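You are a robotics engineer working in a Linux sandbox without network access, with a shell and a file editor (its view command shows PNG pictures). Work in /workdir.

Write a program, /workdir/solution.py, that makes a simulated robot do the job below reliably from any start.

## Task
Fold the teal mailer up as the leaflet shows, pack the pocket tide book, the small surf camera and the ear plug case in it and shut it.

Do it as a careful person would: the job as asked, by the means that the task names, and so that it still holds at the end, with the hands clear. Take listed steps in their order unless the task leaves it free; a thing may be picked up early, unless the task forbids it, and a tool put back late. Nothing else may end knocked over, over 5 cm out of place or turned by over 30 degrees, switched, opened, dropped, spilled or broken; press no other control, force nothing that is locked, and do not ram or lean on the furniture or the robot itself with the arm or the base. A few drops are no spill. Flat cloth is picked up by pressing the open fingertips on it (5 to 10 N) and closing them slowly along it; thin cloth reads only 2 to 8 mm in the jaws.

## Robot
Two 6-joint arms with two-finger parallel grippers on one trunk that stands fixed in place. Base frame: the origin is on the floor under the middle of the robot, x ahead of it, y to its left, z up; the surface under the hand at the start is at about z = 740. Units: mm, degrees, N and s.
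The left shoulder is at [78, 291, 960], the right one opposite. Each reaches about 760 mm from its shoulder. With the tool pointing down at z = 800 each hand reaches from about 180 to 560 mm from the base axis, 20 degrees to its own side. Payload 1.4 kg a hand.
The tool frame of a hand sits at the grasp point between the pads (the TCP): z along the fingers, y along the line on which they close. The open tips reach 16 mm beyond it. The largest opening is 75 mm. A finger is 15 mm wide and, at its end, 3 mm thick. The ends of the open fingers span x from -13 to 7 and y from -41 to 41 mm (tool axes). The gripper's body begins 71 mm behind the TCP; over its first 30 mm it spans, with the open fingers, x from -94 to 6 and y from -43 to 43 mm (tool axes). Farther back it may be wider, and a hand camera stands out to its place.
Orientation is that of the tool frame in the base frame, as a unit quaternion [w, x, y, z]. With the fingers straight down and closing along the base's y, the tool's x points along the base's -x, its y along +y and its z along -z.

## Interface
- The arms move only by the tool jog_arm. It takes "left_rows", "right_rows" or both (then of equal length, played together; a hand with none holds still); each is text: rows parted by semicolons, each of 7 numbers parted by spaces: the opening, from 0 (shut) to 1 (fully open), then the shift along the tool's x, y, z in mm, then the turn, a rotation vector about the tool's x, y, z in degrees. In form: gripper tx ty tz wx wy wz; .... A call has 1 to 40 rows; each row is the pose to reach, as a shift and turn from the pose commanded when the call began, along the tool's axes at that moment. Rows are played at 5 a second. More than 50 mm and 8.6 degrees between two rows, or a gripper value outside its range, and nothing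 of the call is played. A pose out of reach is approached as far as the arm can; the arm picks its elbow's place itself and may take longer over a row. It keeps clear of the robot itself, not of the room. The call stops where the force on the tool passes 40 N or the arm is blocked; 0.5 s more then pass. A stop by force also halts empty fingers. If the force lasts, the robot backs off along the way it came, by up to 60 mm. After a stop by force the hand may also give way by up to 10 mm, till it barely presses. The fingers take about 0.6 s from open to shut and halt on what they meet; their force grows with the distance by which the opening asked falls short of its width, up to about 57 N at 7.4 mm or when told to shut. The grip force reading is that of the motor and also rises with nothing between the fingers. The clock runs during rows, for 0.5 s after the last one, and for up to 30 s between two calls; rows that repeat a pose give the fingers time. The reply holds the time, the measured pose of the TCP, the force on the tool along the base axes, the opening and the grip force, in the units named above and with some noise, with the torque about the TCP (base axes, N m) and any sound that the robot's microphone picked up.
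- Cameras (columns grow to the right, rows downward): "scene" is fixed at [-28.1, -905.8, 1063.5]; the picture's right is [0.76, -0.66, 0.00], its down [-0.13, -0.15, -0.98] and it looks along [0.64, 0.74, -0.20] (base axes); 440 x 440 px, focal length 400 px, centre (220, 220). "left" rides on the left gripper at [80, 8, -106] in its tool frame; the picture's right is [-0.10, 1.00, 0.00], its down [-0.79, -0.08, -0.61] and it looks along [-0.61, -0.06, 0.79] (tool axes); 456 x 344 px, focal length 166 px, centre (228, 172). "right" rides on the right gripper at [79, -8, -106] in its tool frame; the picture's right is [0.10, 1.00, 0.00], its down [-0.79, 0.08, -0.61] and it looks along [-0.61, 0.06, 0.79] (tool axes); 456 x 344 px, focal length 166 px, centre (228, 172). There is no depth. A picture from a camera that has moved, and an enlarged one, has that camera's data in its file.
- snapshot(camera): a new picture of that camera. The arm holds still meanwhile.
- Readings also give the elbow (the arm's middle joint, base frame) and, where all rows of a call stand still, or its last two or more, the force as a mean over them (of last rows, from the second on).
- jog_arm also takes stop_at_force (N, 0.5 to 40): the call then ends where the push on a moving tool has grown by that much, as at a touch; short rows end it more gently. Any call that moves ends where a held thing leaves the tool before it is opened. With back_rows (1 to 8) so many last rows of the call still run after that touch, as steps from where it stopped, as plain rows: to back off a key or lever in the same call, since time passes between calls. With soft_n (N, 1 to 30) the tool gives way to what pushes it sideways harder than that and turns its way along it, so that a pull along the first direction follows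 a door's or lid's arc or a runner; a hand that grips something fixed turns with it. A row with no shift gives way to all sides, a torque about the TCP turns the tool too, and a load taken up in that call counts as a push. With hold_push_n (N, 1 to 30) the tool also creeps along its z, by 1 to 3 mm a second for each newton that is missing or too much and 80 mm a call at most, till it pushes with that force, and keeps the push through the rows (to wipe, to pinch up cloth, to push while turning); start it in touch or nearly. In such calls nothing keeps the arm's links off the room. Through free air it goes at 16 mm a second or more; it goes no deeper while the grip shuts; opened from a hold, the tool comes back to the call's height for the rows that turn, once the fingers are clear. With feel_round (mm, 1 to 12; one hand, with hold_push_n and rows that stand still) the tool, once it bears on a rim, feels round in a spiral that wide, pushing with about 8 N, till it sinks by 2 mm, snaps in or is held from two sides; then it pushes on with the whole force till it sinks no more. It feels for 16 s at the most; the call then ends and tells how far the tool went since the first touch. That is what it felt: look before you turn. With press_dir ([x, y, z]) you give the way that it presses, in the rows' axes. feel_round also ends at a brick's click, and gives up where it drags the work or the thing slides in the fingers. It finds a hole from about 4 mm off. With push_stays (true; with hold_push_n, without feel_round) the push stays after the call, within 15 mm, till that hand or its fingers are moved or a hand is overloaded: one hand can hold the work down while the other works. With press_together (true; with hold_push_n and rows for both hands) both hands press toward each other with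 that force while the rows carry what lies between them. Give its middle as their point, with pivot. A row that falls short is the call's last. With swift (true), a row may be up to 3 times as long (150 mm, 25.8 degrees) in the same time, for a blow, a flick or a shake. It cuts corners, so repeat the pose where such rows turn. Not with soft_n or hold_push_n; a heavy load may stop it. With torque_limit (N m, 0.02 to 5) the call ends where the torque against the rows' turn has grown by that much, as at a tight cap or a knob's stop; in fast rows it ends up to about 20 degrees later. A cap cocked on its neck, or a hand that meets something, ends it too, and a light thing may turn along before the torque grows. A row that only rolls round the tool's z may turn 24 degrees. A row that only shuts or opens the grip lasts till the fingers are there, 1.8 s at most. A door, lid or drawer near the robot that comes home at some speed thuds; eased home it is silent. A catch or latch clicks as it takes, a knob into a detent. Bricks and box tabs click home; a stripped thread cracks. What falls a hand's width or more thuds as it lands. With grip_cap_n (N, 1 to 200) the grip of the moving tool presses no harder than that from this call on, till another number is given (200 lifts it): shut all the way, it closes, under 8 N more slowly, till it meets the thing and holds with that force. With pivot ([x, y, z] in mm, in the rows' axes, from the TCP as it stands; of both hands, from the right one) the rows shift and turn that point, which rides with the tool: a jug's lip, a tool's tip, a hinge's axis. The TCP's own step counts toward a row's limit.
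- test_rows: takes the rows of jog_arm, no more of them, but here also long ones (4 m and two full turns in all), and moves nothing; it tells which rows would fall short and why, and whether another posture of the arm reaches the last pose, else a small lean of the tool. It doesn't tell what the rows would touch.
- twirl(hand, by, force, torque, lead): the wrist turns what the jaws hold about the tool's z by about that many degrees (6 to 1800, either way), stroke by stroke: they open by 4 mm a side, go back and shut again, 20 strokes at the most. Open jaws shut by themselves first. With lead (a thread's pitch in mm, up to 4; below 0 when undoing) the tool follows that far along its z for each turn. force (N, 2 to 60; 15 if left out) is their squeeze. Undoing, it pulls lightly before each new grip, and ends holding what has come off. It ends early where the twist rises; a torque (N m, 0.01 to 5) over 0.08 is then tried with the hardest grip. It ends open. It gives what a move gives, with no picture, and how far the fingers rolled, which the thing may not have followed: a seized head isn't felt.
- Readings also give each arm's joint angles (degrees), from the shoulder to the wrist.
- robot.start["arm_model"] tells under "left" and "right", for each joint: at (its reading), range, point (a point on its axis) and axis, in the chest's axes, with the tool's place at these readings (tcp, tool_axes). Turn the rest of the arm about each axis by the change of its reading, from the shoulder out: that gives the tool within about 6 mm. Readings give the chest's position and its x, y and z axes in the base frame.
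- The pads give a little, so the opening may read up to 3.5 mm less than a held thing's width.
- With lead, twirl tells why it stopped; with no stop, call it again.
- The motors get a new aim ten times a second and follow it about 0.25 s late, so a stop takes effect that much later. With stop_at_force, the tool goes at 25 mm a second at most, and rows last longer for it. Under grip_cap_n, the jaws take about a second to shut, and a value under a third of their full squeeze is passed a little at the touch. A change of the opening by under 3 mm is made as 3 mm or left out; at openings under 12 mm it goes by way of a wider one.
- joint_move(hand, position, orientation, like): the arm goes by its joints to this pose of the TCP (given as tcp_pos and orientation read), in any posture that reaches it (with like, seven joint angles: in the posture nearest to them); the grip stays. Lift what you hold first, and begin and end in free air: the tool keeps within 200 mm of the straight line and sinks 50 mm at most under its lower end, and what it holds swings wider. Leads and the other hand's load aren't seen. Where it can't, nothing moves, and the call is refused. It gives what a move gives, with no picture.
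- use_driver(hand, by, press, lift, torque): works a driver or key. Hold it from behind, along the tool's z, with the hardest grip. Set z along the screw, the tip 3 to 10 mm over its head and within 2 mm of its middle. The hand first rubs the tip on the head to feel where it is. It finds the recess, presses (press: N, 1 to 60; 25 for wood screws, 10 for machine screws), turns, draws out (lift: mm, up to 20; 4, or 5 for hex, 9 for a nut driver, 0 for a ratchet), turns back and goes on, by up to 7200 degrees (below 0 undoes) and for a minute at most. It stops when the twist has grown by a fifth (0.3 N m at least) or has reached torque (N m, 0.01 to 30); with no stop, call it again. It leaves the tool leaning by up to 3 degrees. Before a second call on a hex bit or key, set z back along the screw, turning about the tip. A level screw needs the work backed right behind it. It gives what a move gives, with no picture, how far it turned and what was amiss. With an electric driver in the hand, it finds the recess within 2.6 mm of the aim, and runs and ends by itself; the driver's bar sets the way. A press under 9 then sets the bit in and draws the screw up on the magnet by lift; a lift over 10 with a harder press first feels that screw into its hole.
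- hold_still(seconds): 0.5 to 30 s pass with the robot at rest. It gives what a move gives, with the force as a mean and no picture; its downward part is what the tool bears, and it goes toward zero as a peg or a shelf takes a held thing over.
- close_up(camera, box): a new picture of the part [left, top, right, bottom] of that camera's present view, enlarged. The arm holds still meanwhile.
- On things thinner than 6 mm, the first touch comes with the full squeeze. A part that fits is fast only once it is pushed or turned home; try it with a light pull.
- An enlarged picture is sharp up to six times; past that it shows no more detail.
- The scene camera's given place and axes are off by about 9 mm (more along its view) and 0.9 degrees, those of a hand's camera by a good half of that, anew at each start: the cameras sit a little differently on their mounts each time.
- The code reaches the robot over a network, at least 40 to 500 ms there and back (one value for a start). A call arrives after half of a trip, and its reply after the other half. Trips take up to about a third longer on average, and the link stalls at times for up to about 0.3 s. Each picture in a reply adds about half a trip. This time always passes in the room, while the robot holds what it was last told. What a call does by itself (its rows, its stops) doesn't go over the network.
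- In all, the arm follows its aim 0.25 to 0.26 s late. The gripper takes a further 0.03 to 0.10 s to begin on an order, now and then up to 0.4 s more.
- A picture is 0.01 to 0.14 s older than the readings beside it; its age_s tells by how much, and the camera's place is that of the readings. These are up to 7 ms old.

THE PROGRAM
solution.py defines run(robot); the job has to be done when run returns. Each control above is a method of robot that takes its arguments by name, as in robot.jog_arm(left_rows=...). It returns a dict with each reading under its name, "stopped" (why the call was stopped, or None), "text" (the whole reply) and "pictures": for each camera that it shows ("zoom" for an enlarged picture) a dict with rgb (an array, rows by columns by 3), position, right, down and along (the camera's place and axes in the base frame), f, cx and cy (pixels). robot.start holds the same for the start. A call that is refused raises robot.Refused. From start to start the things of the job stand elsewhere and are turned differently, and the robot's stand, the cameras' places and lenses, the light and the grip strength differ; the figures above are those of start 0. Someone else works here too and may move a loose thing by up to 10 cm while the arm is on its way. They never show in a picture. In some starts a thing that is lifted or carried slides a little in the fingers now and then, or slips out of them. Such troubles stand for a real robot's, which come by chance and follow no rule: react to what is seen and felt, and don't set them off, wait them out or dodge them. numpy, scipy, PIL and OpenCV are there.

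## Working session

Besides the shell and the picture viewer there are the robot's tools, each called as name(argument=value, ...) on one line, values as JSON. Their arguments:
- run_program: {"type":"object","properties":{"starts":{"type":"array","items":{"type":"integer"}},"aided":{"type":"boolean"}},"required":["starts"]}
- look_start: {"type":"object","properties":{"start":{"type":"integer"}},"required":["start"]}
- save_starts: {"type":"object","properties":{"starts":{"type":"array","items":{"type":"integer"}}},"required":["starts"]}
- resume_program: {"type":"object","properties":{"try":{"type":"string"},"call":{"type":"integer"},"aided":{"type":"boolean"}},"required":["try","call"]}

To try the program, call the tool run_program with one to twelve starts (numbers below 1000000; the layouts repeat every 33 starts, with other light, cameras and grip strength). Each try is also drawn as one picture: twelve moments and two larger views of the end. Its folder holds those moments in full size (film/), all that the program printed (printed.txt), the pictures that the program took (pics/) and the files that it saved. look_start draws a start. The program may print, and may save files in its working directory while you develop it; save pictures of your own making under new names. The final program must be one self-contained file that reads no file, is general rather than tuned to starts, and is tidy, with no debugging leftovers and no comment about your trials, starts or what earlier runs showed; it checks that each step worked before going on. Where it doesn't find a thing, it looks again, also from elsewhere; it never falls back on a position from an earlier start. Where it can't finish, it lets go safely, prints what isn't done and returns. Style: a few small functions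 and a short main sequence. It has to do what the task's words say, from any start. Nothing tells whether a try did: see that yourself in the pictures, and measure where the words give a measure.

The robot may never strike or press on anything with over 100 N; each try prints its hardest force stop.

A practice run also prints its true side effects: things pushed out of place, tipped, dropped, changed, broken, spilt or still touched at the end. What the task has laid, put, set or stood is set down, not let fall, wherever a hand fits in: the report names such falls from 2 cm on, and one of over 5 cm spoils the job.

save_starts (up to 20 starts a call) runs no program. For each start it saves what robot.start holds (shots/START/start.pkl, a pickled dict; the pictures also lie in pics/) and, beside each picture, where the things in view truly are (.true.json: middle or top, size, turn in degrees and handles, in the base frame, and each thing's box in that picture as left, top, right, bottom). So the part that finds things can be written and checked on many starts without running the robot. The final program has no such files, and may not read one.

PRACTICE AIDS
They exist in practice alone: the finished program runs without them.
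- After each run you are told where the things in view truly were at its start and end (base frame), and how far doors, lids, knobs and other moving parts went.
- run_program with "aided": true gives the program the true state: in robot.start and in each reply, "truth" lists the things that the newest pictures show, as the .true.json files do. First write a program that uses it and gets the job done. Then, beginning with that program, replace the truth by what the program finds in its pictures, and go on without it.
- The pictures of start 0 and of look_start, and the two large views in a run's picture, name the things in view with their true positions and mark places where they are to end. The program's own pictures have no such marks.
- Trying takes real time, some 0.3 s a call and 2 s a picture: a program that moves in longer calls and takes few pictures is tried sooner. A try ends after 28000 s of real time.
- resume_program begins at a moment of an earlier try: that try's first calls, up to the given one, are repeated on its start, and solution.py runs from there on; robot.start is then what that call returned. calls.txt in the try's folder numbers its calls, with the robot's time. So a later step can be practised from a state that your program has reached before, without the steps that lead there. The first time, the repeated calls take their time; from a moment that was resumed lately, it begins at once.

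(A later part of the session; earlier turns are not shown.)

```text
truly, parts that move: teal mailer right inner wall turns from 90 (shut) to 0 (open) degrees: 0 at the start, 0 to 110 on the way, 89.7 at the end; teal mailer right wall top turns from 90 (shut) to 0 (open) degrees: 0 at the start, 0 to 98.8 on the way, 89.6 at the end; teal mailer right outer wall turns from 90 (shut) to 0 (open) degrees: -0 at the start, -0 to 90.4 on the way, 89.6 at the end; teal mailer front wall turns from 90 (shut) to 0 (open) degrees: 0 at the start, 0 to 142 on the way, 89.2 at the end; teal mailer right back ear turns from 90 (shut) to 0 (open) degrees: 0 at the start, -35.5 to 150.8 on the way, 89.5 at the end; teal mailer right front ear turns from 90 (shut) to 0 (open) degrees: -0 at the start, -11.5 to 152.4 on the way, 89.5 at the end; teal mailer left front ear turns from 90 (shut) to 0 (open) degrees: -0 at the start, -11.5 to 154.1 on the way, 89.5 at the end; teal mailer right lid wing turns from 90 (shut) to 0 (open) degrees: 0 at the start, -0.4 to 161.7 on the way, 96.2 at the end
The mailer is folded, packed and shut.

start 518: the program ran to its end; ended at 1358 s after 798 calls; force stops 0; side effects: none; picture: runs/145_start518/film.png
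truly, at the start (base frame, mm): teal mailer middle [364.0, 126.0, 741.0], turned 129.0 degrees; pocket tide book middle [276.0, 466.0, 748.0], turned 171.0 degrees; teal mailer inside top [361.0, 123.0, 743.0], turned 129.0 degrees; small surf camera middle [362.0, -322.0, 752.0], turned 63.0 degrees; ear plug case middle [424.0, 378.0, 749.0], turned -74.0 degrees; teal mailer lid middle [232.0, 19.0, 741.0], turned to -0.0 degrees (shut 90.0, open 0.0); teal mailer back wall middle [297.0, 72.0, 741.0], turned to -0.0 degrees (shut 90.0, open 0.0); teal mailer left lid wing middle [296.0, -61.0, 741.0], turned to 0.0 degrees (shut 90.0, open 0.0); teal mailer left back ear middle [368.0, -14.0, 741.0], turned to 0.0 degrees (shut 90.0, open 0.0); teal mailer tuck flap middle [169.0, -31.0, 741.0], turned to -0.0 degrees (shut 90.0, open 0.0); teal mailer right lid wing middle [167.0, 99.0, 741.0], turned to 0.0 degrees (shut 90.0, open 0.0); teal mailer right back ear middle [228.0, 160.0, 741.0], turned to 0.0 degrees (shut 90.0, open 0.0); teal mailer right inner wall middle [244.0, 275.0, 741.0], turned to 0.0 degrees (shut 90.0, open 0.0); teal mailer right wall top middle [265.0, 248.0, 741.0], turned to 0.0 degrees (shut 90.0, open 0.0); teal mailer left outer wall middle [440.0, 30.0, 741.0], turned to -0.0 degrees (shut 90.0, open 0.0); teal mailer right outer wall middle [287.0, 221.0, 741.0], turned to -0.0 degrees (shut 90.0, open 0.0)
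truly, at the end (base frame, mm): teal mailer middle [435.0, 108.0, 741.0], turned -90.0 degrees; teal mailer inside top [439.0, 108.0, 743.0], turned -90.0 degrees; small surf camera middle [414.0, 134.0, 755.0], turned 89.0 degrees; teal mailer left wall top middle [436.0, 195.0, 805.0], turned to 90.4 degrees (shut 90.0, open 0.0); teal mailer left front ear middle [405.0, 195.0, 772.0], turned to 89.5 degrees (shut 90.0, open 0.0); teal mailer left outer wall middle [436.0, 199.0, 773.0], turned to 89.6 degrees (shut 90.0, open 0.0); teal mailer left inner wall middle [436.0, 192.0, 773.0], turned to 89.0 degrees (shut 90.0, open 0.0); teal mailer left back ear middle [465.0, 195.0, 771.0], turned to 89.5 degrees (shut 90.0, open 0.0); teal mailer front wall middle [381.0, 108.0, 773.0], turned to 89.2 degrees (shut 90.0, open 0.0); teal mailer tuck flap middle [384.0, 108.0, 772.0], turned to 88.3 degrees (shut 90.0, open 0.0); teal mailer lid middle [436.0, 108.0, 802.0], turned to 91.3 degrees (shut 90.0, open 0.0); teal mailer back wall middle [489.0, 108.0, 773.0], turned to 91.2 degrees (shut 90.0, open 0.0); teal mailer right wall top middle [435.0, 20.0, 805.0], turned to 89.1 degrees (shut 90.0, open 0.0)
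truly, parts that move: teal mailer lid turns from 90 (shut) to 0 (open) degrees: -0 at the start, -14 to 91.4 on the way, 91.3 at the end; teal mailer back wall turns from 90 (shut) to 0 (open) degrees: -0 at the start, -0.1 to 154.4 on the way, 91.2 at the end; teal mailer left lid wing turns from 90 (shut) to 0 (open) degrees: 0 at the start, 0 to 165.5 on the way, 97.5 at the end; teal mailer left back ear turns from 90 (shut) to 0 (open) degrees: 0 at the start, -56.7 to 161.9 on the way, 89.5 at the end; teal mailer tuck flap turns from 90 (shut) to 0 (open) degrees: -0 at the start, -0.2 to 137.2 on the way, 88.3 at the end; teal mailer right lid wing turns from 90 (shut) to 0 (open) degrees: 0 at the start, -1 to 149 on the way, 89 at the end; teal mailer right back ear turns from 90 (shut) to 0 (open) degrees: 0 at the start, -56.7 to 154.9 on the way, 89.5 at the end; teal mailer right inner wall turns from 90 (shut) to 0 (open) degrees: 0 at the start, -0.1 to 111.7 on the way, 90.3 at the end
The mailer is folded, packed and shut.

start 519: the program ran to its end; ended at 1739 s after 888 calls; force stops 0; side effects: none; picture: runs/145_start519/film.png
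truly, at the start (base frame, mm): teal mailer middle [452.0, -22.0, 741.0], turned 56.0 degrees; pocket tide book middle [552.0, 341.0, 748.0], turned -101.0 degrees; teal mailer inside top [448.0, -20.0, 743.0], turned 56.0 degrees; small surf camera middle [290.0, -381.0, 752.0], turned -108.0 degrees; ear plug case middle [464.0, 215.0, 749.0], turned 91.0 degrees; teal mailer right lid wing middle [368.0, 157.0, 741.0], turned to 0.0 degrees (shut 90.0, open 0.0); teal mailer right back ear middle [444.0, 117.0, 741.0], turned to 0.0 degrees (shut 90.0, open 0.0); teal mailer lid middle [311.0, 72.0, 741.0], turned to -0.0 degrees (shut 90.0, open 0.0); teal mailer tuck flap middle [245.0, 117.0, 741.0], turned to -0.0 degrees (shut 90.0, open 0.0); teal mailer back wall middle [381.0, 25.0, 741.0], turned to -0.0 degrees (shut 90.0, open 0.0); teal mailer left back ear middle [320.0, -68.0, 741.0], turned to 0.0 degrees (shut 90.0, open 0.0); teal mailer left wall top middle [364.0, -153.0, 741.0], turned to 0.0 degrees (shut 90.0, open 0.0); teal mailer left outer wall middle [383.0, -124.0, 741.0], turned to -0.0 degrees (shut 90.0, open 0.0); teal mailer left inner wall middle [345.0, -181.0, 741.0], turned to 0.0 degrees (shut 90.0, open 0.0); teal mailer left lid wing middle [254.0, -13.0, 741.0], turned to 0.0 degrees (shut 90.0, open 0.0); teal mailer right outer wall middle [520.0, 79.0, 741.0], turned to -0.0 degrees (shut 90.0, open 0.0)
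truly, at the end (base frame, mm): teal mailer middle [441.0, 94.0, 741.0], turned -91.0 degrees; teal mailer inside top [445.0, 94.0, 743.0], turned -91.0 degrees; small surf camera middle [420.0, 121.0, 755.0], turned -91.0 degrees; teal mailer left wall top middle [441.0, 181.0, 805.0], turned to 86.5 degrees (shut 90.0, open 0.0); teal mailer left front ear middle [411.0, 182.0, 772.0], turned to 89.5 degrees (shut 90.0, open 0.0); teal mailer left outer wall middle [442.0, 185.0, 773.0], turned to 89.6 degrees (shut 90.0, open 0.0); teal mailer left inner wall middle [441.0, 178.0, 774.0], turned to 92.9 degrees (shut 90.0, open 0.0); teal mailer left back ear middle [471.0, 181.0, 771.0], turned to 89.5 degrees (shut 90.0, open 0.0); teal mailer front wall middle [386.0, 94.0, 773.0], turned to 89.2 degrees (shut 90.0, open 0.0); teal mailer tuck flap middle [389.0, 94.0, 772.0], turned to 88.3 degrees (shut 90.0, open 0.0); teal mailer lid middle [441.0, 94.0, 802.0], turned to 91.3 degrees (shut 90.0, open 0.0); leaflet middle [626.0, -488.0, 873.0], turned -94.0 degrees; teal mailer back wall middle [494.0, 93.0, 773.0], turned to 91.2 degrees (shut 90.0, open 0.0); teal mailer right wall top middle [440.0, 6.0, 805.0], turned to 89.2 degrees (shut 90.0, open 0.0); teal mailer right lid wing middle [441.0, 16.0, 779.0], turned to 94.8 degrees (shut 90.0, open 0.0); teal mailer right front ear middle [409.0, 6.0, 772.0], turned to 89.5 degrees (shut 90.0, open 0.0)
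truly, parts that move: teal mailer right lid wing turns from 90 (shut) to 0 (open) degrees: 0 at the start, -0.4 to 159.5 on the way, 94.8 at the end; teal mailer right back ear turns from 90 (shut) to 0 (open) degrees: 0 at the start, -40.2 to 154.9 on the way, 89.5 at the end; teal mailer lid turns from 90 (shut) to 0 (open) degrees: -0 at the start, -6.5 to 91.4 on the way, 91.3 at the end; teal mailer tuck flap turns from 90 (shut) to 0 (open) degrees: -0 at the start, -1.1 to 132.8 on the way, 88.3 at the end; teal mailer back wall turns from 90 (shut) to 0 (open) degrees: -0 at the start, -0.1 to 149.9 on the way, 91.2 at the end; teal mailer left back ear turns from 90 (shut) to 0 (open) degrees: 0 at the start, -40.2 to 155.4 on the way, 89.5 at the end; teal mailer left wall top turns from 90 (shut) to 0 (open) degrees: 0 at the start, 0 to 98.3 on the way, 86.5 at the end; teal mailer left outer wall turns from 90 (shut) to 0 (open) degrees: -0 at the start, -0 to 90.4 on the way, 89.6 at the end
Trouble: stopped in row 13 (left hand): the held thing left the tool; the commanded pose is now the measured one
Step not achieved at attempt 1: setting the book aside
Step not achieved at attempt 1: packing the camera
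The mailer is folded, packed and shut.

start 522: the program ran to its end; ended at 1562 s after 843 calls; force stops 0; side effects: none; picture: runs/145_start522/film.png
truly, at the start (base frame, mm): teal mailer middle [455.0, 101.0, 741.0], turned -73.0 degrees; pocket tide book middle [501.0, 470.0, 748.0], turned -107.0 degrees; teal mailer inside top [459.0, 103.0, 743.0], turned -73.0 degrees; small surf camera middle [303.0, -127.0, 752.0], turned -124.0 degrees; ear plug case middle [529.0, 365.0, 749.0], turned 149.0 degrees; teal mailer right front ear middle [407.0, -30.0, 741.0], turned to -0.0 degrees (shut 90.0, open 0.0); teal mailer front wall middle [374.0, 76.0, 741.0], turned to 0.0 degrees (shut 90.0, open 0.0); teal mailer right outer wall middle [491.0, -16.0, 741.0], turned to -0.0 degrees (shut 90.0, open 0.0); teal mailer right wall top middle [501.0, -49.0, 741.0], turned to 0.0 degrees (shut 90.0, open 0.0); teal mailer left front ear middle [342.0, 183.0, 741.0], turned to -0.0 degrees (shut 90.0, open 0.0); teal mailer right inner wall middle [511.0, -82.0, 741.0], turned to 0.0 degrees (shut 90.0, open 0.0); teal mailer right back ear middle [568.0, 20.0, 741.0], turned to 0.0 degrees (shut 90.0, open 0.0); teal mailer left outer wall middle [419.0, 219.0, 741.0], turned to -0.0 degrees (shut 90.0, open 0.0); teal mailer back wall middle [537.0, 126.0, 741.0], turned to -0.0 degrees (shut 90.0, open 0.0); teal mailer left wall top middle [409.0, 252.0, 741.0], turned to 0.0 degrees (shut 90.0, open 0.0); teal mailer left inner wall middle [399.0, 285.0, 741.0], turned to 0.0 degrees (shut 90.0, open 0.0)
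truly, at the end (base frame, mm): teal mailer middle [445.0, 112.0, 741.0], turned -90.0 degrees; teal mailer inside top [449.0, 112.0, 743.0], turned -90.0 degrees; small surf camera middle [427.0, 133.0, 755.0], turned -88.0 degrees; teal mailer left wall top middle [444.0, 200.0, 805.0], turned to 90.0 degrees (shut 90.0, open 0.0); teal mailer left front ear middle [414.0, 199.0, 772.0], turned to 89.5 degrees (shut 90.0, open 0.0); teal mailer left outer wall middle [444.0, 203.0, 773.0], turned to 89.6 degrees (shut 90.0, open 0.0); teal mailer left inner wall middle [444.0, 196.0, 774.0], turned to 89.4 degrees (shut 90.0, open 0.0); teal mailer left lid wing middle [446.0, 189.0, 779.0], turned to 97.4 degrees (shut 90.0, open 0.0); teal mailer left back ear middle [474.0, 200.0, 771.0], turned to 89.5 degrees (shut 90.0, open 0.0); teal mailer front wall middle [391.0, 112.0, 773.0], turned to 89.2 degrees (shut 90.0, open 0.0); teal mailer tuck flap middle [394.0, 112.0, 772.0], turned to 88.2 degrees (shut 90.0, open 0.0); teal mailer lid middle [445.0, 112.0, 802.0], turned to 91.4 degrees (shut 90.0, open 0.0); teal mailer back wall middle [499.0, 113.0, 773.0], turned to 91.2 degrees (shut 90.0, open 0.0); teal mailer right wall top middle [446.0, 24.0, 805.0], turned to 86.4 degrees (shut 90.0, open 0.0); teal mailer right front ear middle [415.0, 24.0, 772.0], turned to 89.5 degrees (shut 90.0, open 0.0); teal mailer right lid wing middle [447.0, 34.0, 779.0], turned to 94.1 degrees (shut 90.0, open 0.0)
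truly, parts that move: teal mailer right front ear turns from 90 (shut) to 0 (open) degrees: -0 at the start, -9.2 to 151.5 on the way, 89.5 at the end; teal mailer front wall turns from 90 (shut) to 0 (open) degrees: 0 at the start, 0 to 140.9 on the way, 89.2 at the end; teal mailer right outer wall turns from 90 (shut) to 0 (open) degrees: -0 at the start, -0 to 90.4 on the way, 89.6 at the end; teal mailer right wall top turns from 90 (shut) to 0 (open) degrees: 0 at the start, 0 to 98.5 on the way, 86.4 at the end; teal mailer left front ear turns from 90 (shut) to 0 (open) degrees: -0 at the start, -9.2 to 156.8 on the way, 89.5 at the end; teal mailer right inner wall turns from 90 (shut) to 0 (open) degrees: 0 at the start, -0.1 to 112.9 on the way, 92.9 at the end; teal mailer right back ear turns from 90 (shut) to 0 (open) degrees: 0 at the start, -46.4 to 153 on the way, 89.5 at the end; teal mailer left outer wall turns from 90 (shut) to 0 (open) degrees: -0 at the start, -0 to 90.5 on the way, 89.6 at the end
The mailer is folded, packed and shut.

start 524: the program ran to its end; ended at 1526 s after 869 calls; force stops 1, the hardest at 40 N; side effects: none; picture: runs/145_start524/film.png
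truly, at the start (base frame, mm): teal mailer middle [320.0, 195.0, 741.0], turned 46.0 degrees; pocket tide book middle [513.0, 449.0, 748.0], turned 33.0 degrees; teal mailer inside top [318.0, 198.0, 743.0], turned 46.0 degrees; small surf camera middle [305.0, -157.0, 752.0], turned 69.0 degrees; ear plug case middle [332.0, 451.0, 749.0], turned 63.0 degrees; teal mailer left front ear middle [304.0, 57.0, 741.0], turned to -0.0 degrees (shut 90.0, open 0.0); teal mailer left wall top middle [211.0, 82.0, 741.0], turned to 0.0 degrees (shut 90.0, open 0.0); teal mailer left outer wall middle [235.0, 107.0, 741.0], turned to -0.0 degrees (shut 90.0, open 0.0); teal mailer left inner wall middle [187.0, 57.0, 741.0], turned to 0.0 degrees (shut 90.0, open 0.0); teal mailer front wall middle [382.0, 136.0, 741.0], turned to 0.0 degrees (shut 90.0, open 0.0); teal mailer left back ear middle [183.0, 173.0, 741.0], turned to 0.0 degrees (shut 90.0, open 0.0); teal mailer right lid wing middle [270.0, 387.0, 741.0], turned to 0.0 degrees (shut 90.0, open 0.0); teal mailer right back ear middle [337.0, 334.0, 741.0], turned to 0.0 degrees (shut 90.0, open 0.0); teal mailer lid middle [198.0, 313.0, 741.0], turned to -0.0 degrees (shut 90.0, open 0.0); teal mailer tuck flap middle [141.0, 368.0, 741.0], turned to -0.0 degrees (shut 90.0, open 0.0); teal mailer back wall middle [259.0, 255.0, 741.0], turned to -0.0 degrees (shut 90.0, open 0.0)
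truly, at the end (base frame, mm): teal mailer middle [429.0, 123.0, 741.0], turned -85.0 degrees; teal mailer inside top [433.0, 123.0, 743.0], turned -85.0 degrees; small surf camera middle [407.0, 150.0, 755.0], turned 95.0 degrees; teal mailer left wall top middle [422.0, 211.0, 805.0], turned to 88.6 degrees (shut 90.0, open 0.0); teal mailer left front ear middle [391.0, 208.0, 772.0], turned to 89.5 degrees (shut 90.0, open 0.0); teal mailer left outer wall middle [421.0, 214.0, 773.0], turned to 89.6 degrees (shut 90.0, open 0.0); teal mailer left inner wall middle [422.0, 207.0, 774.0], turned to 90.7 degrees (shut 90.0, open 0.0); teal mailer left back ear middle [451.0, 213.0, 771.0], turned to 89.5 degrees (shut 90.0, open 0.0); teal mailer front wall middle [375.0, 119.0, 773.0], turned to 89.3 degrees (shut 90.0, open 0.0); teal mailer tuck flap middle [378.0, 119.0, 772.0], turned to 88.2 degrees (shut 90.0, open 0.0); teal mailer lid middle [429.0, 123.0, 802.0], turned to 91.4 degrees (shut 90.0, open 0.0); leaflet middle [625.0, -259.0, 873.0], turned -109.0 degrees; teal mailer back wall middle [482.0, 128.0, 773.0], turned to 91.1 degrees (shut 90.0, open 0.0); teal mailer right wall top middle [436.0, 36.0, 805.0], turned to 82.2 degrees (shut 90.0, open 0.0); teal mailer right lid wing middle [437.0, 45.0, 779.0], turned to 92.3 degrees (shut 90.0, open 0.0); teal mailer right front ear middle [406.0, 33.0, 772.0], turned to 89.5 degrees (shut 90.0, open 0.0)
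truly, parts that move: teal mailer left front ear turns from 90 (shut) to 0 (open) degrees: -0 at the start, -6.6 to 156.5 on the way, 89.5 at the end; teal mailer left wall top turns from 90 (shut) to 0 (open) degrees: 0 at the start, -0.1 to 98.5 on the way, 88.6 at the end; teal mailer left outer wall turns from 90 (shut) to 0 (open) degrees: -0 at the start, -0 to 90.5 on the way, 89.6 at the end; teal mailer left inner wall turns from 90 (shut) to 0 (open) degrees: 0 at the start, -0.1 to 107.6 on the way, 90.7 at the end; teal mailer front wall turns from 90 (shut) to 0 (open) degrees: 0 at the start, 0 to 138.2 on the way, 89.3 at the end; teal mailer left back ear turns from 90 (shut) to 0 (open) degrees: 0 at the start, -53.9 to 164.2 on the way, 89.5 at the end; teal mailer right lid wing turns from 90 (shut) to 0 (open) degrees: 0 at the start, -1.5 to 155.9 on the way, 92.3 at the end; teal mailer right back ear turns from 90 (shut) to 0 (open) degrees: 0 at the start, -53.9 to 162.4 on the way, 89.6 at the end
Trouble: stopped in row 17 (left hand): the force on the tool passed its limit at 40 N (the readings are from after the stop); the commanded pose is now the measured one
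Step not achieved at attempt 1: raising the back wall
The mailer is folded, packed and shut.

start 525: the program ran to its end; ended at 1828 s after 953 calls; force stops 0; side effects: lost mailer lid is still touched; lost mailer flap is still touched; picture: runs/145_start525/film.png
truly, at the start (base frame, mm): teal mailer middle [483.0, 96.0, 741.0], turned 152.0 degrees; pocket tide book middle [563.0, 404.0, 748.0], turned -107.0 degrees; teal mailer inside top [481.0, 93.0, 743.0], turned 152.0 degrees; small surf camera middle [270.0, -205.0, 752.0], turned 107.0 degrees; ear plug case middle [572.0, 274.0, 749.0], turned -31.0 degrees; teal mailer right lid wing middle [313.0, -6.0, 741.0], turned to 0.0 degrees (shut 90.0, open 0.0); teal mailer tuck flap middle [366.0, -124.0, 741.0], turned to -0.0 degrees (shut 90.0, open 0.0); teal mailer lid middle [404.0, -54.0, 741.0], turned to -0.0 degrees (shut 90.0, open 0.0); teal mailer right back ear middle [345.0, 74.0, 741.0], turned to 0.0 degrees (shut 90.0, open 0.0); teal mailer back wall middle [443.0, 21.0, 741.0], turned to -0.0 degrees (shut 90.0, open 0.0); teal mailer left lid wing middle [495.0, -102.0, 741.0], turned to 0.0 degrees (shut 90.0, open 0.0); teal mailer right outer wall middle [375.0, 154.0, 741.0], turned to -0.0 degrees (shut 90.0, open 0.0); teal mailer right wall top middle [344.0, 170.0, 741.0], turned to 0.0 degrees (shut 90.0, open 0.0); teal mailer right inner wall middle [314.0, 186.0, 741.0], turned to 0.0 degrees (shut 90.0, open 0.0); teal mailer left back ear middle [542.0, -30.0, 741.0], turned to 0.0 degrees (shut 90.0, open 0.0); teal mailer right front ear middle [424.0, 223.0, 741.0], turned to -0.0 degrees (shut 90.0, open 0.0)
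truly, at the end (base frame, mm): teal mailer middle [261.0, 372.0, 805.0], turned -2.0 degrees; pocket tide book middle [265.0, 357.0, 809.0], turned -97.0 degrees; small surf camera middle [209.0, 338.0, 817.0], turned 178.0 degrees; ear plug case middle [207.0, 379.0, 831.0], turned -51.0 degrees; teal mailer tuck flap middle [298.0, 378.0, 978.0], turned to 108.0 degrees (shut 90.0, open 0.0); teal mailer lid middle [290.0, 402.0, 934.0], turned to -23.7 degrees (shut 90.0, open 0.0); teal mailer left lid wing middle [214.0, 382.0, 952.0], turned to 94.9 degrees (shut 90.0, open 0.0); teal mailer right lid wing middle [365.0, 377.0, 919.0], turned to 94.7 degrees (shut 90.0, open 0.0); teal mailer back wall middle [273.0, 411.0, 854.0], turned to 88.5 degrees (shut 90.0, open 0.0); teal mailer left wall top middle [187.0, 351.0, 881.0], turned to 85.9 degrees (shut 90.0, open 0.0); teal mailer left back ear middle [184.0, 392.0, 863.0], turned to 89.5 degrees (shut 90.0, open 0.0); teal mailer right wall top middle [358.0, 345.0, 844.0], turned to 83.6 degrees (shut 90.0, open 0.0); teal mailer left inner wall middle [185.0, 362.0, 853.0], turned to 93.4 degrees (shut 90.0, open 0.0); teal mailer left outer wall middle [178.0, 363.0, 853.0], turned to 89.6 degrees (shut 90.0, open 0.0); teal mailer right back ear middle [356.0, 386.0, 826.0], turned to 89.5 degrees (shut 90.0, open 0.0); teal mailer right inner wall middle [349.0, 357.0, 817.0], turned to 95.7 degrees (shut 90.0, open 0.0)
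truly, parts that move: teal mailer right lid wing turns from 90 (shut) to 0 (open) degrees: 0 at the start, -0.1 to 161.3 on the way, 94.7 at the end; teal mailer tuck flap turns from 90 (shut) to 0 (open) degrees: -0 at the start, -0.7 to 137.2 on the way, 108 at the end; teal mailer lid turns from 90 (shut) to 0 (open) degrees: -0 at the start, -28.7 to 68.5 on the way, -23.7 at the end; teal mailer right back ear turns from 90 (shut) to 0 (open) degrees: 0 at the start, -48.5 to 154.7 on the way, 89.5 at the end; teal mailer back wall turns from 90 (shut) to 0 (open) degrees: -0 at the start, -0 to 152.1 on the way, 88.5 at the end; teal mailer left lid wing turns from 90 (shut) to 0 (open) degrees: 0 at the start, -0.5 to 162.1 on the way, 94.9 at the end; teal mailer right outer wall turns from 90 (shut) to 0 (open) degrees: -0 at the start, -0 to 90.4 on the way, 89.6 at the end; teal mailer right wall top turns from 90 (shut) to 0 (open) degrees: 0 at the start, -0.1 to 99.2 on the way, 83.6 at the end
Step not achieved at attempt 1: raising the front wall
Trouble: stopped (left hand): the held thing left the tool; the commanded pose is now the measured one
Step not achieved at attempt 1: shutting the lid
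Trouble: the right hand cannot reach [616. 214. 851.]
Step not achieved at attempt 2: shutting the lid
Trouble: the left hand cannot reach [591. 485. 950.]
Trouble: the right hand cannot reach [616. 214. 851.]
Step not achieved at attempt 3: shutting the lid
Trouble: the left hand cannot reach [591. 485. 950.]
Trouble: the right hand cannot reach [616. 214. 851.]
Step not achieved at attempt 4: shutting the lid
Trouble: the left hand cannot reach [591. 485. 950.]
Trouble: the right hand cannot reach [616. 214. 851.]
Step not achieved at attempt 5: shutting the lid
Trouble: the left hand cannot reach [591. 485. 950.]
Not done: shutting the lid; putting the leaflet back

start 527: the program ran to its end; ended at 1546 s after 822 calls; force stops 0; side effects: none; picture: runs/145_start527/film.png
truly, at the start (base frame, mm): teal mailer middle [414.0, -1.0, 741.0], turned -32.0 degrees; pocket tide book middle [373.0, 451.0, 748.0], turned 151.0 degrees; teal mailer inside top [416.0, 2.0, 743.0], turned -32.0 degrees; small surf camera middle [406.0, -365.0, 752.0], turned -10.0 degrees; ear plug case middle [350.0, 275.0, 749.0], turned 128.0 degrees; teal mailer front wall middle [369.0, -73.0, 741.0], turned to 0.0 degrees (shut 90.0, open 0.0); teal mailer left back ear middle [363.0, 129.0, 741.0], turned to 0.0 degrees (shut 90.0, open 0.0); teal mailer left lid wing middle [416.0, 197.0, 741.0], turned to 0.0 degrees (shut 90.0, open 0.0); teal mailer left front ear middle [275.0, -14.0, 741.0], turned to -0.0 degrees (shut 90.0, open 0.0); teal mailer left wall top middle [280.0, 82.0, 741.0], turned to -0.0 degrees (shut 90.0, open 0.0); teal mailer left outer wall middle [310.0, 63.0, 741.0], turned to -0.0 degrees (shut 90.0, open 0.0);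 teal mailer left inner wall middle [251.0, 100.0, 741.0], turned to 0.0 degrees (shut 90.0, open 0.0); teal mailer right front ear middle [464.0, -131.0, 741.0], turned to -0.0 degrees (shut 90.0, open 0.0); teal mailer back wall middle [459.0, 72.0, 741.0], turned to -0.0 degrees (shut 90.0, open 0.0); teal mailer lid middle [503.0, 143.0, 741.0], turned to -0.0 degrees (shut 90.0, open 0.0); teal mailer right outer wall middle [518.0, -65.0, 741.0], turned to -0.0 degrees (shut 90.0, open 0.0)
truly, at the end (base frame, mm): teal mailer middle [447.0, 110.0, 741.0], turned -91.0 degrees; teal mailer inside top [451.0, 110.0, 743.0], turned -91.0 degrees; small surf camera middle [426.0, 135.0, 755.0], turned 89.0 degrees; teal mailer left wall top middle [448.0, 198.0, 805.0], turned to 89.3 degrees (shut 90.0, open 0.0); teal mailer left front ear middle [418.0, 198.0, 772.0], turned to 89.5 degrees (shut 90.0, open 0.0); teal mailer left outer wall middle [448.0, 201.0, 773.0], turned to 89.6 degrees (shut 90.0, open 0.0); teal mailer left inner wall middle [448.0, 194.0, 774.0], turned to 90.0 degrees (shut 90.0, open 0.0); teal mailer left lid wing middle [449.0, 188.0, 779.0], turned to 92.5 degrees (shut 90.0, open 0.0); teal mailer left back ear middle [478.0, 197.0, 771.0], turned to 89.5 degrees (shut 90.0, open 0.0); teal mailer front wall middle [393.0, 110.0, 773.0], turned to 89.3 degrees (shut 90.0, open 0.0); teal mailer tuck flap middle [396.0, 110.0, 772.0], turned to 88.1 degrees (shut 90.0, open 0.0); teal mailer lid middle [448.0, 110.0, 802.0], turned to 91.5 degrees (shut 90.0, open 0.0); teal mailer back wall middle [501.0, 109.0, 773.0], turned to 91.1 degrees (shut 90.0, open 0.0); teal mailer right wall top middle [446.0, 22.0, 805.0], turned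 to 89.4 degrees (shut 90.0, open 0.0); teal mailer right lid wing middle [448.0, 32.0, 779.0], turned to 94.9 degrees (shut 90.0, open 0.0); teal mailer right front ear middle [416.0, 23.0, 772.0], turned to 89.5 degrees (shut 90.0, open 0.0)
truly, parts that move: teal mailer front wall turns from 90 (shut) to 0 (open) degrees: 0 at the start, 0 to 142.4 on the way, 89.3 at the end; teal mailer left back ear turns from 90 (shut) to 0 (open) degrees: 0 at the start, -38.4 to 154.7 on the way, 89.5 at the end; teal mailer left lid wing turns from 90 (shut) to 0 (open) degrees: 0 at the start, 0 to 157.2 on the way, 92.5 at the end; teal mailer left front ear turns from 90 (shut) to 0 (open) degrees: -0 at the start, -12.4 to 158.9 on the way, 89.5 at the end; teal mailer left wall top turns from 90 (shut) to 0 (open) degrees: -0 at the start, -0.1 to 98.2 on the way, 89.3 at the end; teal mailer left outer wall turns from 90 (shut) to 0 (open) degrees: -0 at the start, -0 to 90.4 on the way, 89.6 at the end; teal mailer left inner wall turns from 90 (shut) to 0 (open) degrees: 0 at the start, 0 to 108.3 on the way, 90 at the end; teal mailer right front ear turns from 90 (shut) to 0 (open) degrees: -0 at the start, -12.4 to 157.5 on the way, 89.5 at the end
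The mailer is folded, packed and shut.

start 569: the program ran to its end; ended at 1612 s after 861 calls; force stops 0; side effects: none; picture: runs/145_start569/film.png
truly, at the start (base frame, mm): teal mailer middle [474.0, 177.0, 741.0], turned -142.0 degrees; pocket tide book middle [391.0, 387.0, 748.0], turned 94.0 degrees; teal mailer inside top [476.0, 174.0, 743.0], turned -142.0 degrees; small surf camera middle [417.0, -70.0, 752.0], turned 123.0 degrees; ear plug case middle [591.0, 426.0, 749.0], turned -5.0 degrees; teal mailer right inner wall middle [323.0, 59.0, 741.0], turned to -0.0 degrees (shut 90.0, open 0.0); teal mailer right wall top middle [350.0, 80.0, 741.0], turned to -0.0 degrees (shut 90.0, open 0.0); teal mailer right outer wall middle [377.0, 101.0, 741.0], turned to -0.0 degrees (shut 90.0, open 0.0); teal mailer right front ear middle [334.0, 175.0, 741.0], turned to -0.0 degrees (shut 90.0, open 0.0); teal mailer right back ear middle [438.0, 42.0, 741.0], turned to 0.0 degrees (shut 90.0, open 0.0); teal mailer front wall middle [421.0, 244.0, 741.0], turned to 0.0 degrees (shut 90.0, open 0.0); teal mailer right lid wing middle [498.0, -20.0, 741.0], turned to 0.0 degrees (shut 90.0, open 0.0); teal mailer left front ear middle [509.0, 312.0, 741.0], turned to -0.0 degrees (shut 90.0, open 0.0); teal mailer back wall middle [527.0, 110.0, 741.0], turned to -0.0 degrees (shut 90.0, open 0.0); teal mailer lid middle [579.0, 44.0, 741.0], turned to -0.0 degrees (shut 90.0, open 0.0); teal mailer left outer wall middle [570.0, 253.0, 741.0], turned to -0.0 degrees (shut 90.0, open 0.0)
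truly, at the end (base frame, mm): teal mailer middle [456.0, 88.0, 741.0], turned -96.0 degrees; teal mailer inside top [460.0, 88.0, 743.0], turned -96.0 degrees; small surf camera middle [438.0, 116.0, 755.0], turned 85.0 degrees; teal mailer left wall top middle [466.0, 175.0, 805.0], turned to 89.8 degrees (shut 90.0, open 0.0); teal mailer left front ear middle [436.0, 179.0, 772.0], turned to 89.5 degrees (shut 90.0, open 0.0); teal mailer left outer wall middle [466.0, 179.0, 773.0], turned to 89.6 degrees (shut 90.0, open 0.0); teal mailer left inner wall middle [466.0, 172.0, 774.0], turned to 89.6 degrees (shut 90.0, open 0.0); teal mailer left lid wing middle [466.0, 166.0, 779.0], turned to 93.3 degrees (shut 90.0, open 0.0); teal mailer left back ear middle [495.0, 172.0, 771.0], turned to 89.5 degrees (shut 90.0, open 0.0); teal mailer front wall middle [402.0, 94.0, 773.0], turned to 89.4 degrees (shut 90.0, open 0.0); teal mailer tuck flap middle [405.0, 94.0, 772.0], turned to 88.1 degrees (shut 90.0, open 0.0); teal mailer lid middle [457.0, 88.0, 802.0], turned to 91.5 degrees (shut 90.0, open 0.0); teal mailer back wall middle [509.0, 82.0, 773.0], turned to 91.0 degrees (shut 90.0, open 0.0); teal mailer right wall top middle [446.0, 1.0, 805.0], turned to 85.9 degrees (shut 90.0, open 0.0); teal mailer right front ear middle [416.0, 5.0, 772.0], turned to 89.5 degrees (shut 90.0, open 0.0); teal mailer right lid wing middle [448.0, 10.0, 779.0], turned to 91.2 degrees (shut 90.0, open 0.0)
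truly, parts that move: teal mailer right inner wall turns from 90 (shut) to 0 (open) degrees: -0 at the start, -0.1 to 111.3 on the way, 93.4 at the end; teal mailer right wall top turns from 90 (shut) to 0 (open) degrees: -0 at the start, -0 to 98.6 on the way, 85.9 at the end; teal mailer right outer wall turns from 90 (shut) to 0 (open) degrees: -0 at the start, -0 to 90.5 on the way, 89.6 at the end; teal mailer right front ear turns from 90 (shut) to 0 (open) degrees: -0 at the start, -11.2 to 156.7 on the way, 89.5 at the end; teal mailer right back ear turns from 90 (shut) to 0 (open) degrees: 0 at the start, -27.9 to 153.3 on the way, 89.5 at the end; teal mailer front wall turns from 90 (shut) to 0 (open) degrees: 0 at the start, 0 to 141.8 on the way, 89.4 at the end; teal mailer right lid wing turns from 90 (shut) to 0 (open) degrees: 0 at the start, 0 to 154.8 on the way, 91.2 at the end; teal mailer left front ear turns from 90 (shut) to 0 (open) degrees: -0 at the start, -11.2 to 157.7 on the way, 89.5 at the end
The mailer is folded, packed and shut.

start 534: the program ran to its end; ended at 1843 s after 940 calls; force stops 0; side effects: none; picture: runs/145_start534/film.png
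truly, at the start (base frame, mm): teal mailer middle [321.0, 35.0, 741.0], turned -76.0 degrees; pocket tide book middle [402.0, 311.0, 748.0], turned -6.0 degrees; teal mailer inside top [325.0, 36.0, 743.0], turned -76.0 degrees; small surf camera middle [285.0, -328.0, 752.0], turned -20.0 degrees; ear plug case middle [293.0, 347.0, 749.0], turned 110.0 degrees; teal mailer right front ear middle [265.0, -93.0, 741.0], turned to -0.0 degrees (shut 90.0, open 0.0); teal mailer left wall top middle [284.0, 188.0, 741.0], turned to 0.0 degrees (shut 90.0, open 0.0); teal mailer left inner wall middle [276.0, 221.0, 741.0], turned to 0.0 degrees (shut 90.0, open 0.0); teal mailer left back ear middle [377.0, 163.0, 741.0], turned to 0.0 degrees (shut 90.0, open 0.0); teal mailer front wall middle [238.0, 15.0, 741.0], turned to 0.0 degrees (shut 90.0, open 0.0); teal mailer left outer wall middle [292.0, 154.0, 741.0], turned to -0.0 degrees (shut 90.0, open 0.0); teal mailer right outer wall middle [350.0, -84.0, 741.0], turned to -0.0 degrees (shut 90.0, open 0.0); teal mailer right wall top middle [358.0, -118.0, 741.0], turned to 0.0 degrees (shut 90.0, open 0.0); teal mailer left lid wing middle [462.0, 174.0, 741.0], turned to 0.0 degrees (shut 90.0, open 0.0); teal mailer right inner wall middle [366.0, -152.0, 741.0], turned to 0.0 degrees (shut 90.0, open 0.0); teal mailer left front ear middle [213.0, 123.0, 741.0], turned to -0.0 degrees (shut 90.0, open 0.0)
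truly, at the end (base frame, mm): teal mailer middle [455.0, 94.0, 741.0], turned -95.0 degrees; pocket tide book middle [453.0, 52.0, 751.0], turned -4.0 degrees; teal mailer inside top [459.0, 94.0, 743.0], turned -95.0 degrees; ear plug case middle [482.0, 118.0, 752.0], turned -41.0 degrees; teal mailer left wall top middle [463.0, 182.0, 805.0], turned to 87.2 degrees (shut 90.0, open 0.0); teal mailer left outer wall middle [463.0, 185.0, 773.0], turned to 89.6 degrees (shut 90.0, open 0.0); teal mailer left inner wall middle [463.0, 178.0, 774.0], turned to 92.1 degrees (shut 90.0, open 0.0); teal mailer left lid wing middle [463.0, 171.0, 779.0], turned to 95.5 degrees (shut 90.0, open 0.0); teal mailer front wall middle [401.0, 99.0, 773.0], turned to 89.2 degrees (shut 90.0, open 0.0); leaflet middle [592.0, -307.0, 873.0], turned -74.0 degrees; teal mailer tuck flap middle [404.0, 99.0, 772.0], turned to 88.4 degrees (shut 90.0, open 0.0); teal mailer lid middle [456.0, 94.0, 802.0], turned to 91.2 degrees (shut 90.0, open 0.0); teal mailer back wall middle [508.0, 89.0, 773.0], turned to 91.1 degrees (shut 90.0, open 0.0); teal mailer right wall top middle [447.0, 7.0, 805.0], turned to 89.7 degrees (shut 90.0, open 0.0); teal mailer right lid wing middle [449.0, 16.0, 779.0], turned to 92.3 degrees (shut 90.0, open 0.0); teal mailer right inner wall middle [448.0, 11.0, 774.0], turned to 89.7 degrees (shut 90.0, open 0.0)
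truly, parts that move: teal mailer right front ear turns from 90 (shut) to 0 (open) degrees: -0 at the start, -23.6 to 154.1 on the way, 89.5 at the end; teal mailer left wall top turns from 90 (shut) to 0 (open) degrees: 0 at the start, -0.1 to 98.9 on the way, 87.2 at the end; teal mailer left inner wall turns from 90 (shut) to 0 (open) degrees: 0 at the start, -0.1 to 110.4 on the way, 92.1 at the end; teal mailer left back ear turns from 90 (shut) to 0 (open) degrees: 0 at the start, -57 to 169 on the way, 89.5 at the end; teal mailer front wall turns from 90 (shut) to 0 (open) degrees: 0 at the start, 0 to 146.6 on the way, 89.2 at the end; teal mailer left outer wall turns from 90 (shut) to 0 (open) degrees: -0 at the start, -0 to 90.5 on the way, 89.6 at the end; teal mailer right outer wall turns from 90 (shut) to 0 (open) degrees: -0 at the start, -0 to 90.4 on the way, 89.6 at the end; teal mailer right wall top turns from 90 (shut) to 0 (open) degrees: 0 at the start, 0 to 98.8 on the way, 89.7 at the end
Step not achieved at attempt 1: raising the front wall
Trouble: the case was not between the jaws
Step not achieved at attempt 1: packing the case
The mailer is folded, packed and shut.

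start 559: the program ran to its end; ended at 1902 s after 943 calls; force stops 0; side effects: none; picture: runs/145_start559/film.png
truly, at the start (base frame, mm): teal mailer middle [493.0, -45.0, 741.0], turned 3.0 degrees; pocket tide book middle [390.0, 302.0, 748.0], turned -81.0 degrees; teal mailer inside top [493.0, -41.0, 743.0], turned 3.0 degrees; small surf camera middle [265.0, -260.0, 752.0], turned 109.0 degrees; ear plug case middle [297.0, 187.0, 749.0], turned -124.0 degrees; teal mailer left lid wing middle [382.0, 119.0, 741.0], turned to 0.0 degrees (shut 90.0, open 0.0); teal mailer left back ear middle [378.0, 33.0, 741.0], turned to 0.0 degrees (shut 90.0, open 0.0); teal mailer left inner wall middle [302.0, -55.0, 741.0], turned to 0.0 degrees (shut 90.0, open 0.0); teal mailer left wall top middle [336.0, -53.0, 741.0], turned to 0.0 degrees (shut 90.0, open 0.0); teal mailer left outer wall middle [371.0, -51.0, 741.0], turned to -0.0 degrees (shut 90.0, open 0.0); teal mailer lid middle [484.0, 124.0, 741.0], turned to -0.0 degrees (shut 90.0, open 0.0); teal mailer tuck flap middle [480.0, 205.0, 741.0], turned to -0.0 degrees (shut 90.0, open 0.0); teal mailer left front ear middle [387.0, -135.0, 741.0], turned to -0.0 degrees (shut 90.0, open 0.0); teal mailer back wall middle [489.0, 41.0, 741.0], turned to -0.0 degrees (shut 90.0, open 0.0); teal mailer front wall middle [498.0, -130.0, 741.0], turned to 0.0 degrees (shut 90.0, open 0.0); teal mailer right lid wing middle [587.0, 130.0, 741.0], turned to 0.0 degrees (shut 90.0, open 0.0)
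truly, at the end (base frame, mm): teal mailer middle [461.0, 112.0, 741.0], turned -91.0 degrees; teal mailer inside top [465.0, 112.0, 743.0], turned -91.0 degrees; small surf camera middle [441.0, 134.0, 755.0], turned -90.0 degrees; teal mailer left wall top middle [462.0, 200.0, 805.0], turned to 86.0 degrees (shut 90.0, open 0.0); teal mailer left front ear middle [431.0, 200.0, 772.0], turned to 89.5 degrees (shut 90.0, open 0.0); teal mailer left outer wall middle [462.0, 203.0, 773.0], turned to 89.6 degrees (shut 90.0, open 0.0); teal mailer left inner wall middle [462.0, 196.0, 774.0], turned to 93.3 degrees (shut 90.0, open 0.0); teal mailer left back ear middle [491.0, 199.0, 771.0], turned to 89.5 degrees (shut 90.0, open 0.0); teal mailer front wall middle [406.0, 113.0, 773.0], turned to 89.2 degrees (shut 90.0, open 0.0); teal mailer tuck flap middle [409.0, 113.0, 772.0], turned to 88.2 degrees (shut 90.0, open 0.0); teal mailer lid middle [461.0, 112.0, 802.0], turned to 91.4 degrees (shut 90.0, open 0.0); leaflet middle [636.0, -446.0, 873.0], turned -74.0 degrees; teal mailer back wall middle [514.0, 111.0, 773.0], turned to 91.1 degrees (shut 90.0, open 0.0); teal mailer right wall top middle [459.0, 24.0, 805.0], turned to 86.1 degrees (shut 90.0, open 0.0); teal mailer right lid wing middle [461.0, 35.0, 779.0], turned to 96.6 degrees (shut 90.0, open 0.0); teal mailer right front ear middle [429.0, 25.0, 772.0], turned to 89.5 degrees (shut 90.0, open 0.0)
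truly, parts that move: teal mailer left lid wing turns from 90 (shut) to 0 (open) degrees: 0 at the start, 0 to 163.7 on the way, 95.5 at the end; teal mailer left back ear turns from 90 (shut) to 0 (open) degrees: 0 at the start, -33.2 to 157.4 on the way, 89.5 at the end; teal mailer left inner wall turns from 90 (shut) to 0 (open) degrees: 0 at the start, 0 to 103.9 on the way, 93.3 at the end; teal mailer left wall top turns from 90 (shut) to 0 (open) degrees: 0 at the start, 0 to 98.3 on the way, 86 at the end; teal mailer left outer wall turns from 90 (shut) to 0 (open) degrees: -0 at the start, -0 to 90.4 on the way, 89.6 at the end; teal mailer lid turns from 90 (shut) to 0 (open) degrees: -0 at the start, -5.5 to 91.4 on the way, 91.4 at the end; teal mailer tuck flap turns from 90 (shut) to 0 (open) degrees: -0 at the start, -1.9 to 130 on the way, 88.2 at the end; teal mailer left front ear turns from 90 (shut) to 0 (open) degrees: -0 at the start, -8.9 to 153.1 on the way, 89.5 at the end
Trouble: the case was not between the jaws
Step not achieved at attempt 1: setting the case aside
The mailer is folded, packed and shut.
```

```bash
cd /workdir; ls runs/145_start525/film; ls runs/145_start525/pics/*.png | sed 's/.*\///' | sort -n | tail -22 | tr '\n' ' '; echo; awk '$1>820' runs/145_start525/calls.txt | awk '{printf "%s:%s:%s ", $1,int($2),substr($4,1,5)}'; echo; cat dev/lid.py
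```

```text
00_0s.png
01_45s.png
02_92s.png
03_175s.png
04_275s.png
05_424s.png
06_615s.png
07_764s.png
08_942s.png
09_1224s.png
10_1507s.png
11_1828s.png
718_zoom.png 735_zoom.png 740_zoom.png 746_zoom.png 754_zoom.png 773_zoom.png 778_zoom.png 784_zoom.png 812_zoom.png 817_zoom.png 847_zoom.png 852_zoom.png 884_zoom.png 889_zoom.png 932_zoom.png 936_zoom.png 942_zoom.png 946_zoom.png 964_zoom.png 980_zoom.png 995_zoom.png 1010_zoom.png 
821:1615:hold_ 822:1615:close 823:1617:joint 824:1618:hold_ 825:1623:joint 826:1625:hold_ 827:1626:jog_a 828:1629:jog_a 829:1630:joint 830:1632:hold_ 831:1634:jog_a 832:1637:jog_a 833:1639:jog_a 834:1641:jog_a 835:1643:jog_a 836:1646:jog_a 837:1648:jog_a 838:1650:jog_a 839:1651:jog_a 840:1653:joint 841:1654:hold_ 842:1656:jog_a 843:1658:jog_a 844:1659:jog_a 845:1660:jog_a 846:1663:jog_a 847:1664:joint 848:1665:hold_ 849:1667:jog_a 850:1669:jog_a 851:1671:jog_a 852:1673:jog_a 853:1675:jog_a 854:1677:joint 855:1678:hold_ 856:1680:jog_a 857:1681:joint 858:1683:hold_ 859:1684:jog_a 860:1685:joint 861:1687:hold_ 862:1688:joint 863:1690:hold_ 864:1691:close 865:1692:joint 866:1694:hold_ 867:1696:jog_a 868:1697:close 869:1699:jog_a 870:1700:joint 871:1701:hold_ 872:1703:joint 873:1705:hold_ 874:1706:close 875:1708:joint 876:1709:hold_ 877:1712:jog_a 878:1712:close 879:1714:jog_a 880:1716:joint 881:1717:hold_ 882:1724:jog_a 883:1725:joint 884:1726:hold_ 885:1728:jog_a 886:1729:joint 887:1730:hold_ 888:1732:jog_a 889:1733:joint 890:1735:hold_ 891:1737:jog_a 892:1738:joint 893:1739:hold_ 894:1741:joint 895:1743:hold_ 896:1743:close 897:1745:jog_a 898:1747:joint 899:1748:hold_ 900:1750:jog_a 901:1751:joint 902:1753:hold_ 903:1755:jog_a 904:1756:joint 905:1757:hold_ 906:1759:jog_a 907:1760:joint 908:1761:hold_ 909:1763:joint 910:1765:hold_ 911:1766:close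 912:1768:jog_a 913:1769:joint 914:1771:hold_ 915:1773:jog_a 916:1774:joint 917:1775:hold_ 918:1777:jog_a 919:1778:joint 920:1779:hold_ 921:1781:jog_a 922:1782:joint 923:1783:hold_ 924:1785:joint 925:1787:hold_ 926:1788:close 927:1790:jog_a 928:1792:joint 929:1793:hold_ 930:1795:jog_a 931:1796:joint 932:1797:hold_ 933:1799:jog_a 934:1800:joint 935:1801:hold_ 936:1803:jog_a 937:1804:joint 938:1806:hold_ 939:1807:joint 940:1810:hold_ 941:1810:close 942:1812:jog_a 943:1814:joint 944:1815:hold_ 945:1817:jog_a 946:1818:joint 947:1819:hold_ 948:1821:jog_a 949:1822:joint 950:1824:hold_ 951:1825:jog_a 952:1826:joint 953:1828:hold_ 
# ---------------------------------------------------------------- the lid

HINGE = vec(54.8, 0, 64.4)      # of the lid, in a station's frame


def forward_by(angle):
    """The direction of a flap that stood upright and is folded toward the front by the angle."""
    return turn(-angle * Y) @ Z


def hold_wall(arm, station, force=12):
    """Grip the side wall near its front end and press the mailer down by it."""
    T = station.hand(arm, (-28, arm.side * 87.4, 39), 0, 53)
    arm.jump(raised(T, 70))
    arm.move((raised(T, 45), 34), rest=0)
    arm.move((T, 34), (T, 0), speed=60, rest=3)
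    arm.move((T, 0, -force * Z), speed=30)


def release_wall(arm):
    arm.move(raised(arm.aim, 0), speed=40, rest=0)
    arm.move((arm.aim, 34), rest=2)
    lift(arm)


def fold_tuck(arm, station, start, peak):
    """Take the tuck flap from the side and turn it as far as the wrist rolls; the outer finger then bends it on."""
    def at(angle, opening=0, gap=0, force=0 * Z, out=0):
        crease = station.frame @ pose(turn(-angle * Y), HINGE + 104.7 * Z)
        behind = turn(max(angle - 106, 0) * Y)
        place = vec(0, arm.side * (52 + out), 42 + max(angle - 106, 0) / 8) - gap / 2 * behind @ X
        return crease @ pose(behind @ slanted(arm.side, 91 - out / 7, 0, 90), place), opening + gap, station.way(force)

    arm.jump(at(start, out=130)[0])
    arm.move(at(start, 40, out=110), at(start, 40), rest=0)
    arm.move(at(start), rest=3)
    arm.move(*[at(angle, force=1.5 * X) for angle in np.linspace(start + 10, 106, 9)], speed=100)
    arm.follow(*[at(angle, 0, 22, 3 * forward_by(205)) for angle in np.linspace(110, peak, 4)], limit=2)
    arm.wait(8)
    arm.move(at(125, 0, 22), at(106, 0, 22), at(90, 30), at(78, 36), at(78, 36, out=110), speed=100, rest=0)


def fold_wing(arm, station, peak):
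    """Push a wing of the upright lid in, far enough past square that it stays."""
    def at(angle, force):
        c, s = np.cos(np.radians(angle)), np.sin(np.radians(angle))
        along, push = vec(-s, arm.side * c, 0), vec(-c, -arm.side * s, 0)
        late = np.clip((angle - 85) / 60, 0, 1)
        slant = (62 - 4 * late, 4 + 6 * late, 0, 45 * late * arm.side)
        root = vec(HINGE[0] - 1.5 * force * c, arm.side * 79.6, 116 - angle / 20)
        radius = np.interp(angle, (10, 40, 75, 110), (40, 45, 45, 40))
        return station.hand(arm, root + radius * along - 5 * push, *slant), 0, station.way(force * (push + 0.3 * max(c, 0) * Z))

    start = station.hand(arm, (HINGE[0] + 30, arm.side * 120, 116), 62, 4)
    arm.jump(raised(backed(start, 70), 10))
    arm.move((backed(start, 50), 0), start, at(-5, 0), rest=0)
    arm.follow(*[at(angle, 3) for angle in (10, 30, 48, 64, 80, *np.linspace(100, peak, 4))], speed=80, limit=5, pushes=3)
    arm.wait(8)
    arm.move(*[at(angle, 0) for angle in (140, 115, 90, 65)], backed(at(65, 0)[0], 60), speed=110, rest=0)


def press_lid(arm, station, *way):
    """Take the fingers' ends along (angle of the lid, push) on the lid's outer face."""
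    arm.move(*[(station.hand(arm, HINGE + 78 * forward_by(lid) + 2 * forward_by(lid - 90) + 45 * arm.side * Y, 50), 0,
                station.way(push * forward_by(lid + 90))) for lid, push in way], speed=45)


def lead_tuck(arm, station, lid, tuck):
    """Pinch lid and tuck flap together and lead the flap in behind the front wall, while the other hand steadies the mailer."""
    def pinching(lid, tuck, pitch, clear, force):
        crease = HINGE + 104.7 * forward_by(lid) + 15 * arm.side * Y
        front = crease + 43 * forward_by(lid + tuck) + 2 * forward_by(lid + tuck - 90)
        out, across = forward_by(lid - 90), forward_by(pitch - 90)
        opening = min((clear + 1.5 - (front - HINGE) @ out) / (across @ out), 72)
        T = pose(turn(-pitch * Y) @ slanted(arm.side, 20, 0, 90), front + opening / 2 * across)
        return station.frame @ T, opening, station.way(force)

    def carry(*angles):
        for angle in angles:
            force = 2.9 * forward_by(angle + 90) - (2 - angle / 50) * forward_by(angle)
            arm.move(pinching(angle, 116, angle - 15, 0, force), speed=50)

    other, upright = arm.other, lid < 25
    on_wall = station.hand(other, (-25, other.side * 80, 71), 68)
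    if upright:
        touch(other, on_wall, -8 * Z, above=40)
    first, opening, _ = pinching(lid, min(tuck, 88) - 15, max(lid - 35, 8), 20, 0 * Z)
    arm.jump(raised(first, 30))
    arm.move((raised(first, 25), opening), first, rest=0)
    lid = min(lid, 40)
    closing = (85, 35, 4, 10, 0.5), (98, 28, 0, 4, 1.5), (110, 22, -4, 1, 2), (116, 17, -8, 0, 2)
    arm.move(*[pinching(lid, angle, max(lid - behind, pitch), clear, force * forward_by(192))
               for angle, behind, pitch, clear, force in closing], speed=50)
    if upright:
        carry(*np.linspace(lid + 10, 37, 3))
        other.move(raised(on_wall, 10), backed(raised(on_wall, 25), 60), speed=80, rest=0)
    carry(49, 61)
    other.jump(station.hand(other, (20, 150 * other.side, 175), 50), 0.5)
    press_lid(other, station, (40, 0), (50, 0), (60, 3), (67, 3.5))
    arm.move((backed(arm.at, 6), arm.opening + 8), speed=40, rest=2)
    arm.move(raised(backed(arm.aim, 15), 5), raised(backed(arm.aim, 70), 20), speed=60)


def shut_lid(arm, station, lid, tuck):
    """Press the lid home, once its flap is in; tell whether it went all the way down."""
    if lid < 60:
        lead_tuck(arm.other, station, lid, tuck)
    else:
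        arm.jump(station.hand(arm, (20, 150 * arm.side, 175), 50), 0.5)
        press_lid(arm, station, (40, 0), (50, 0), (62, 1))
    press_lid(arm, station, (78, 4), (91, 5), (91, 9))
    arm.wait(20)
    home = arm.at[2, 3] < TABLE + 71
    lift(arm)
    return home
```

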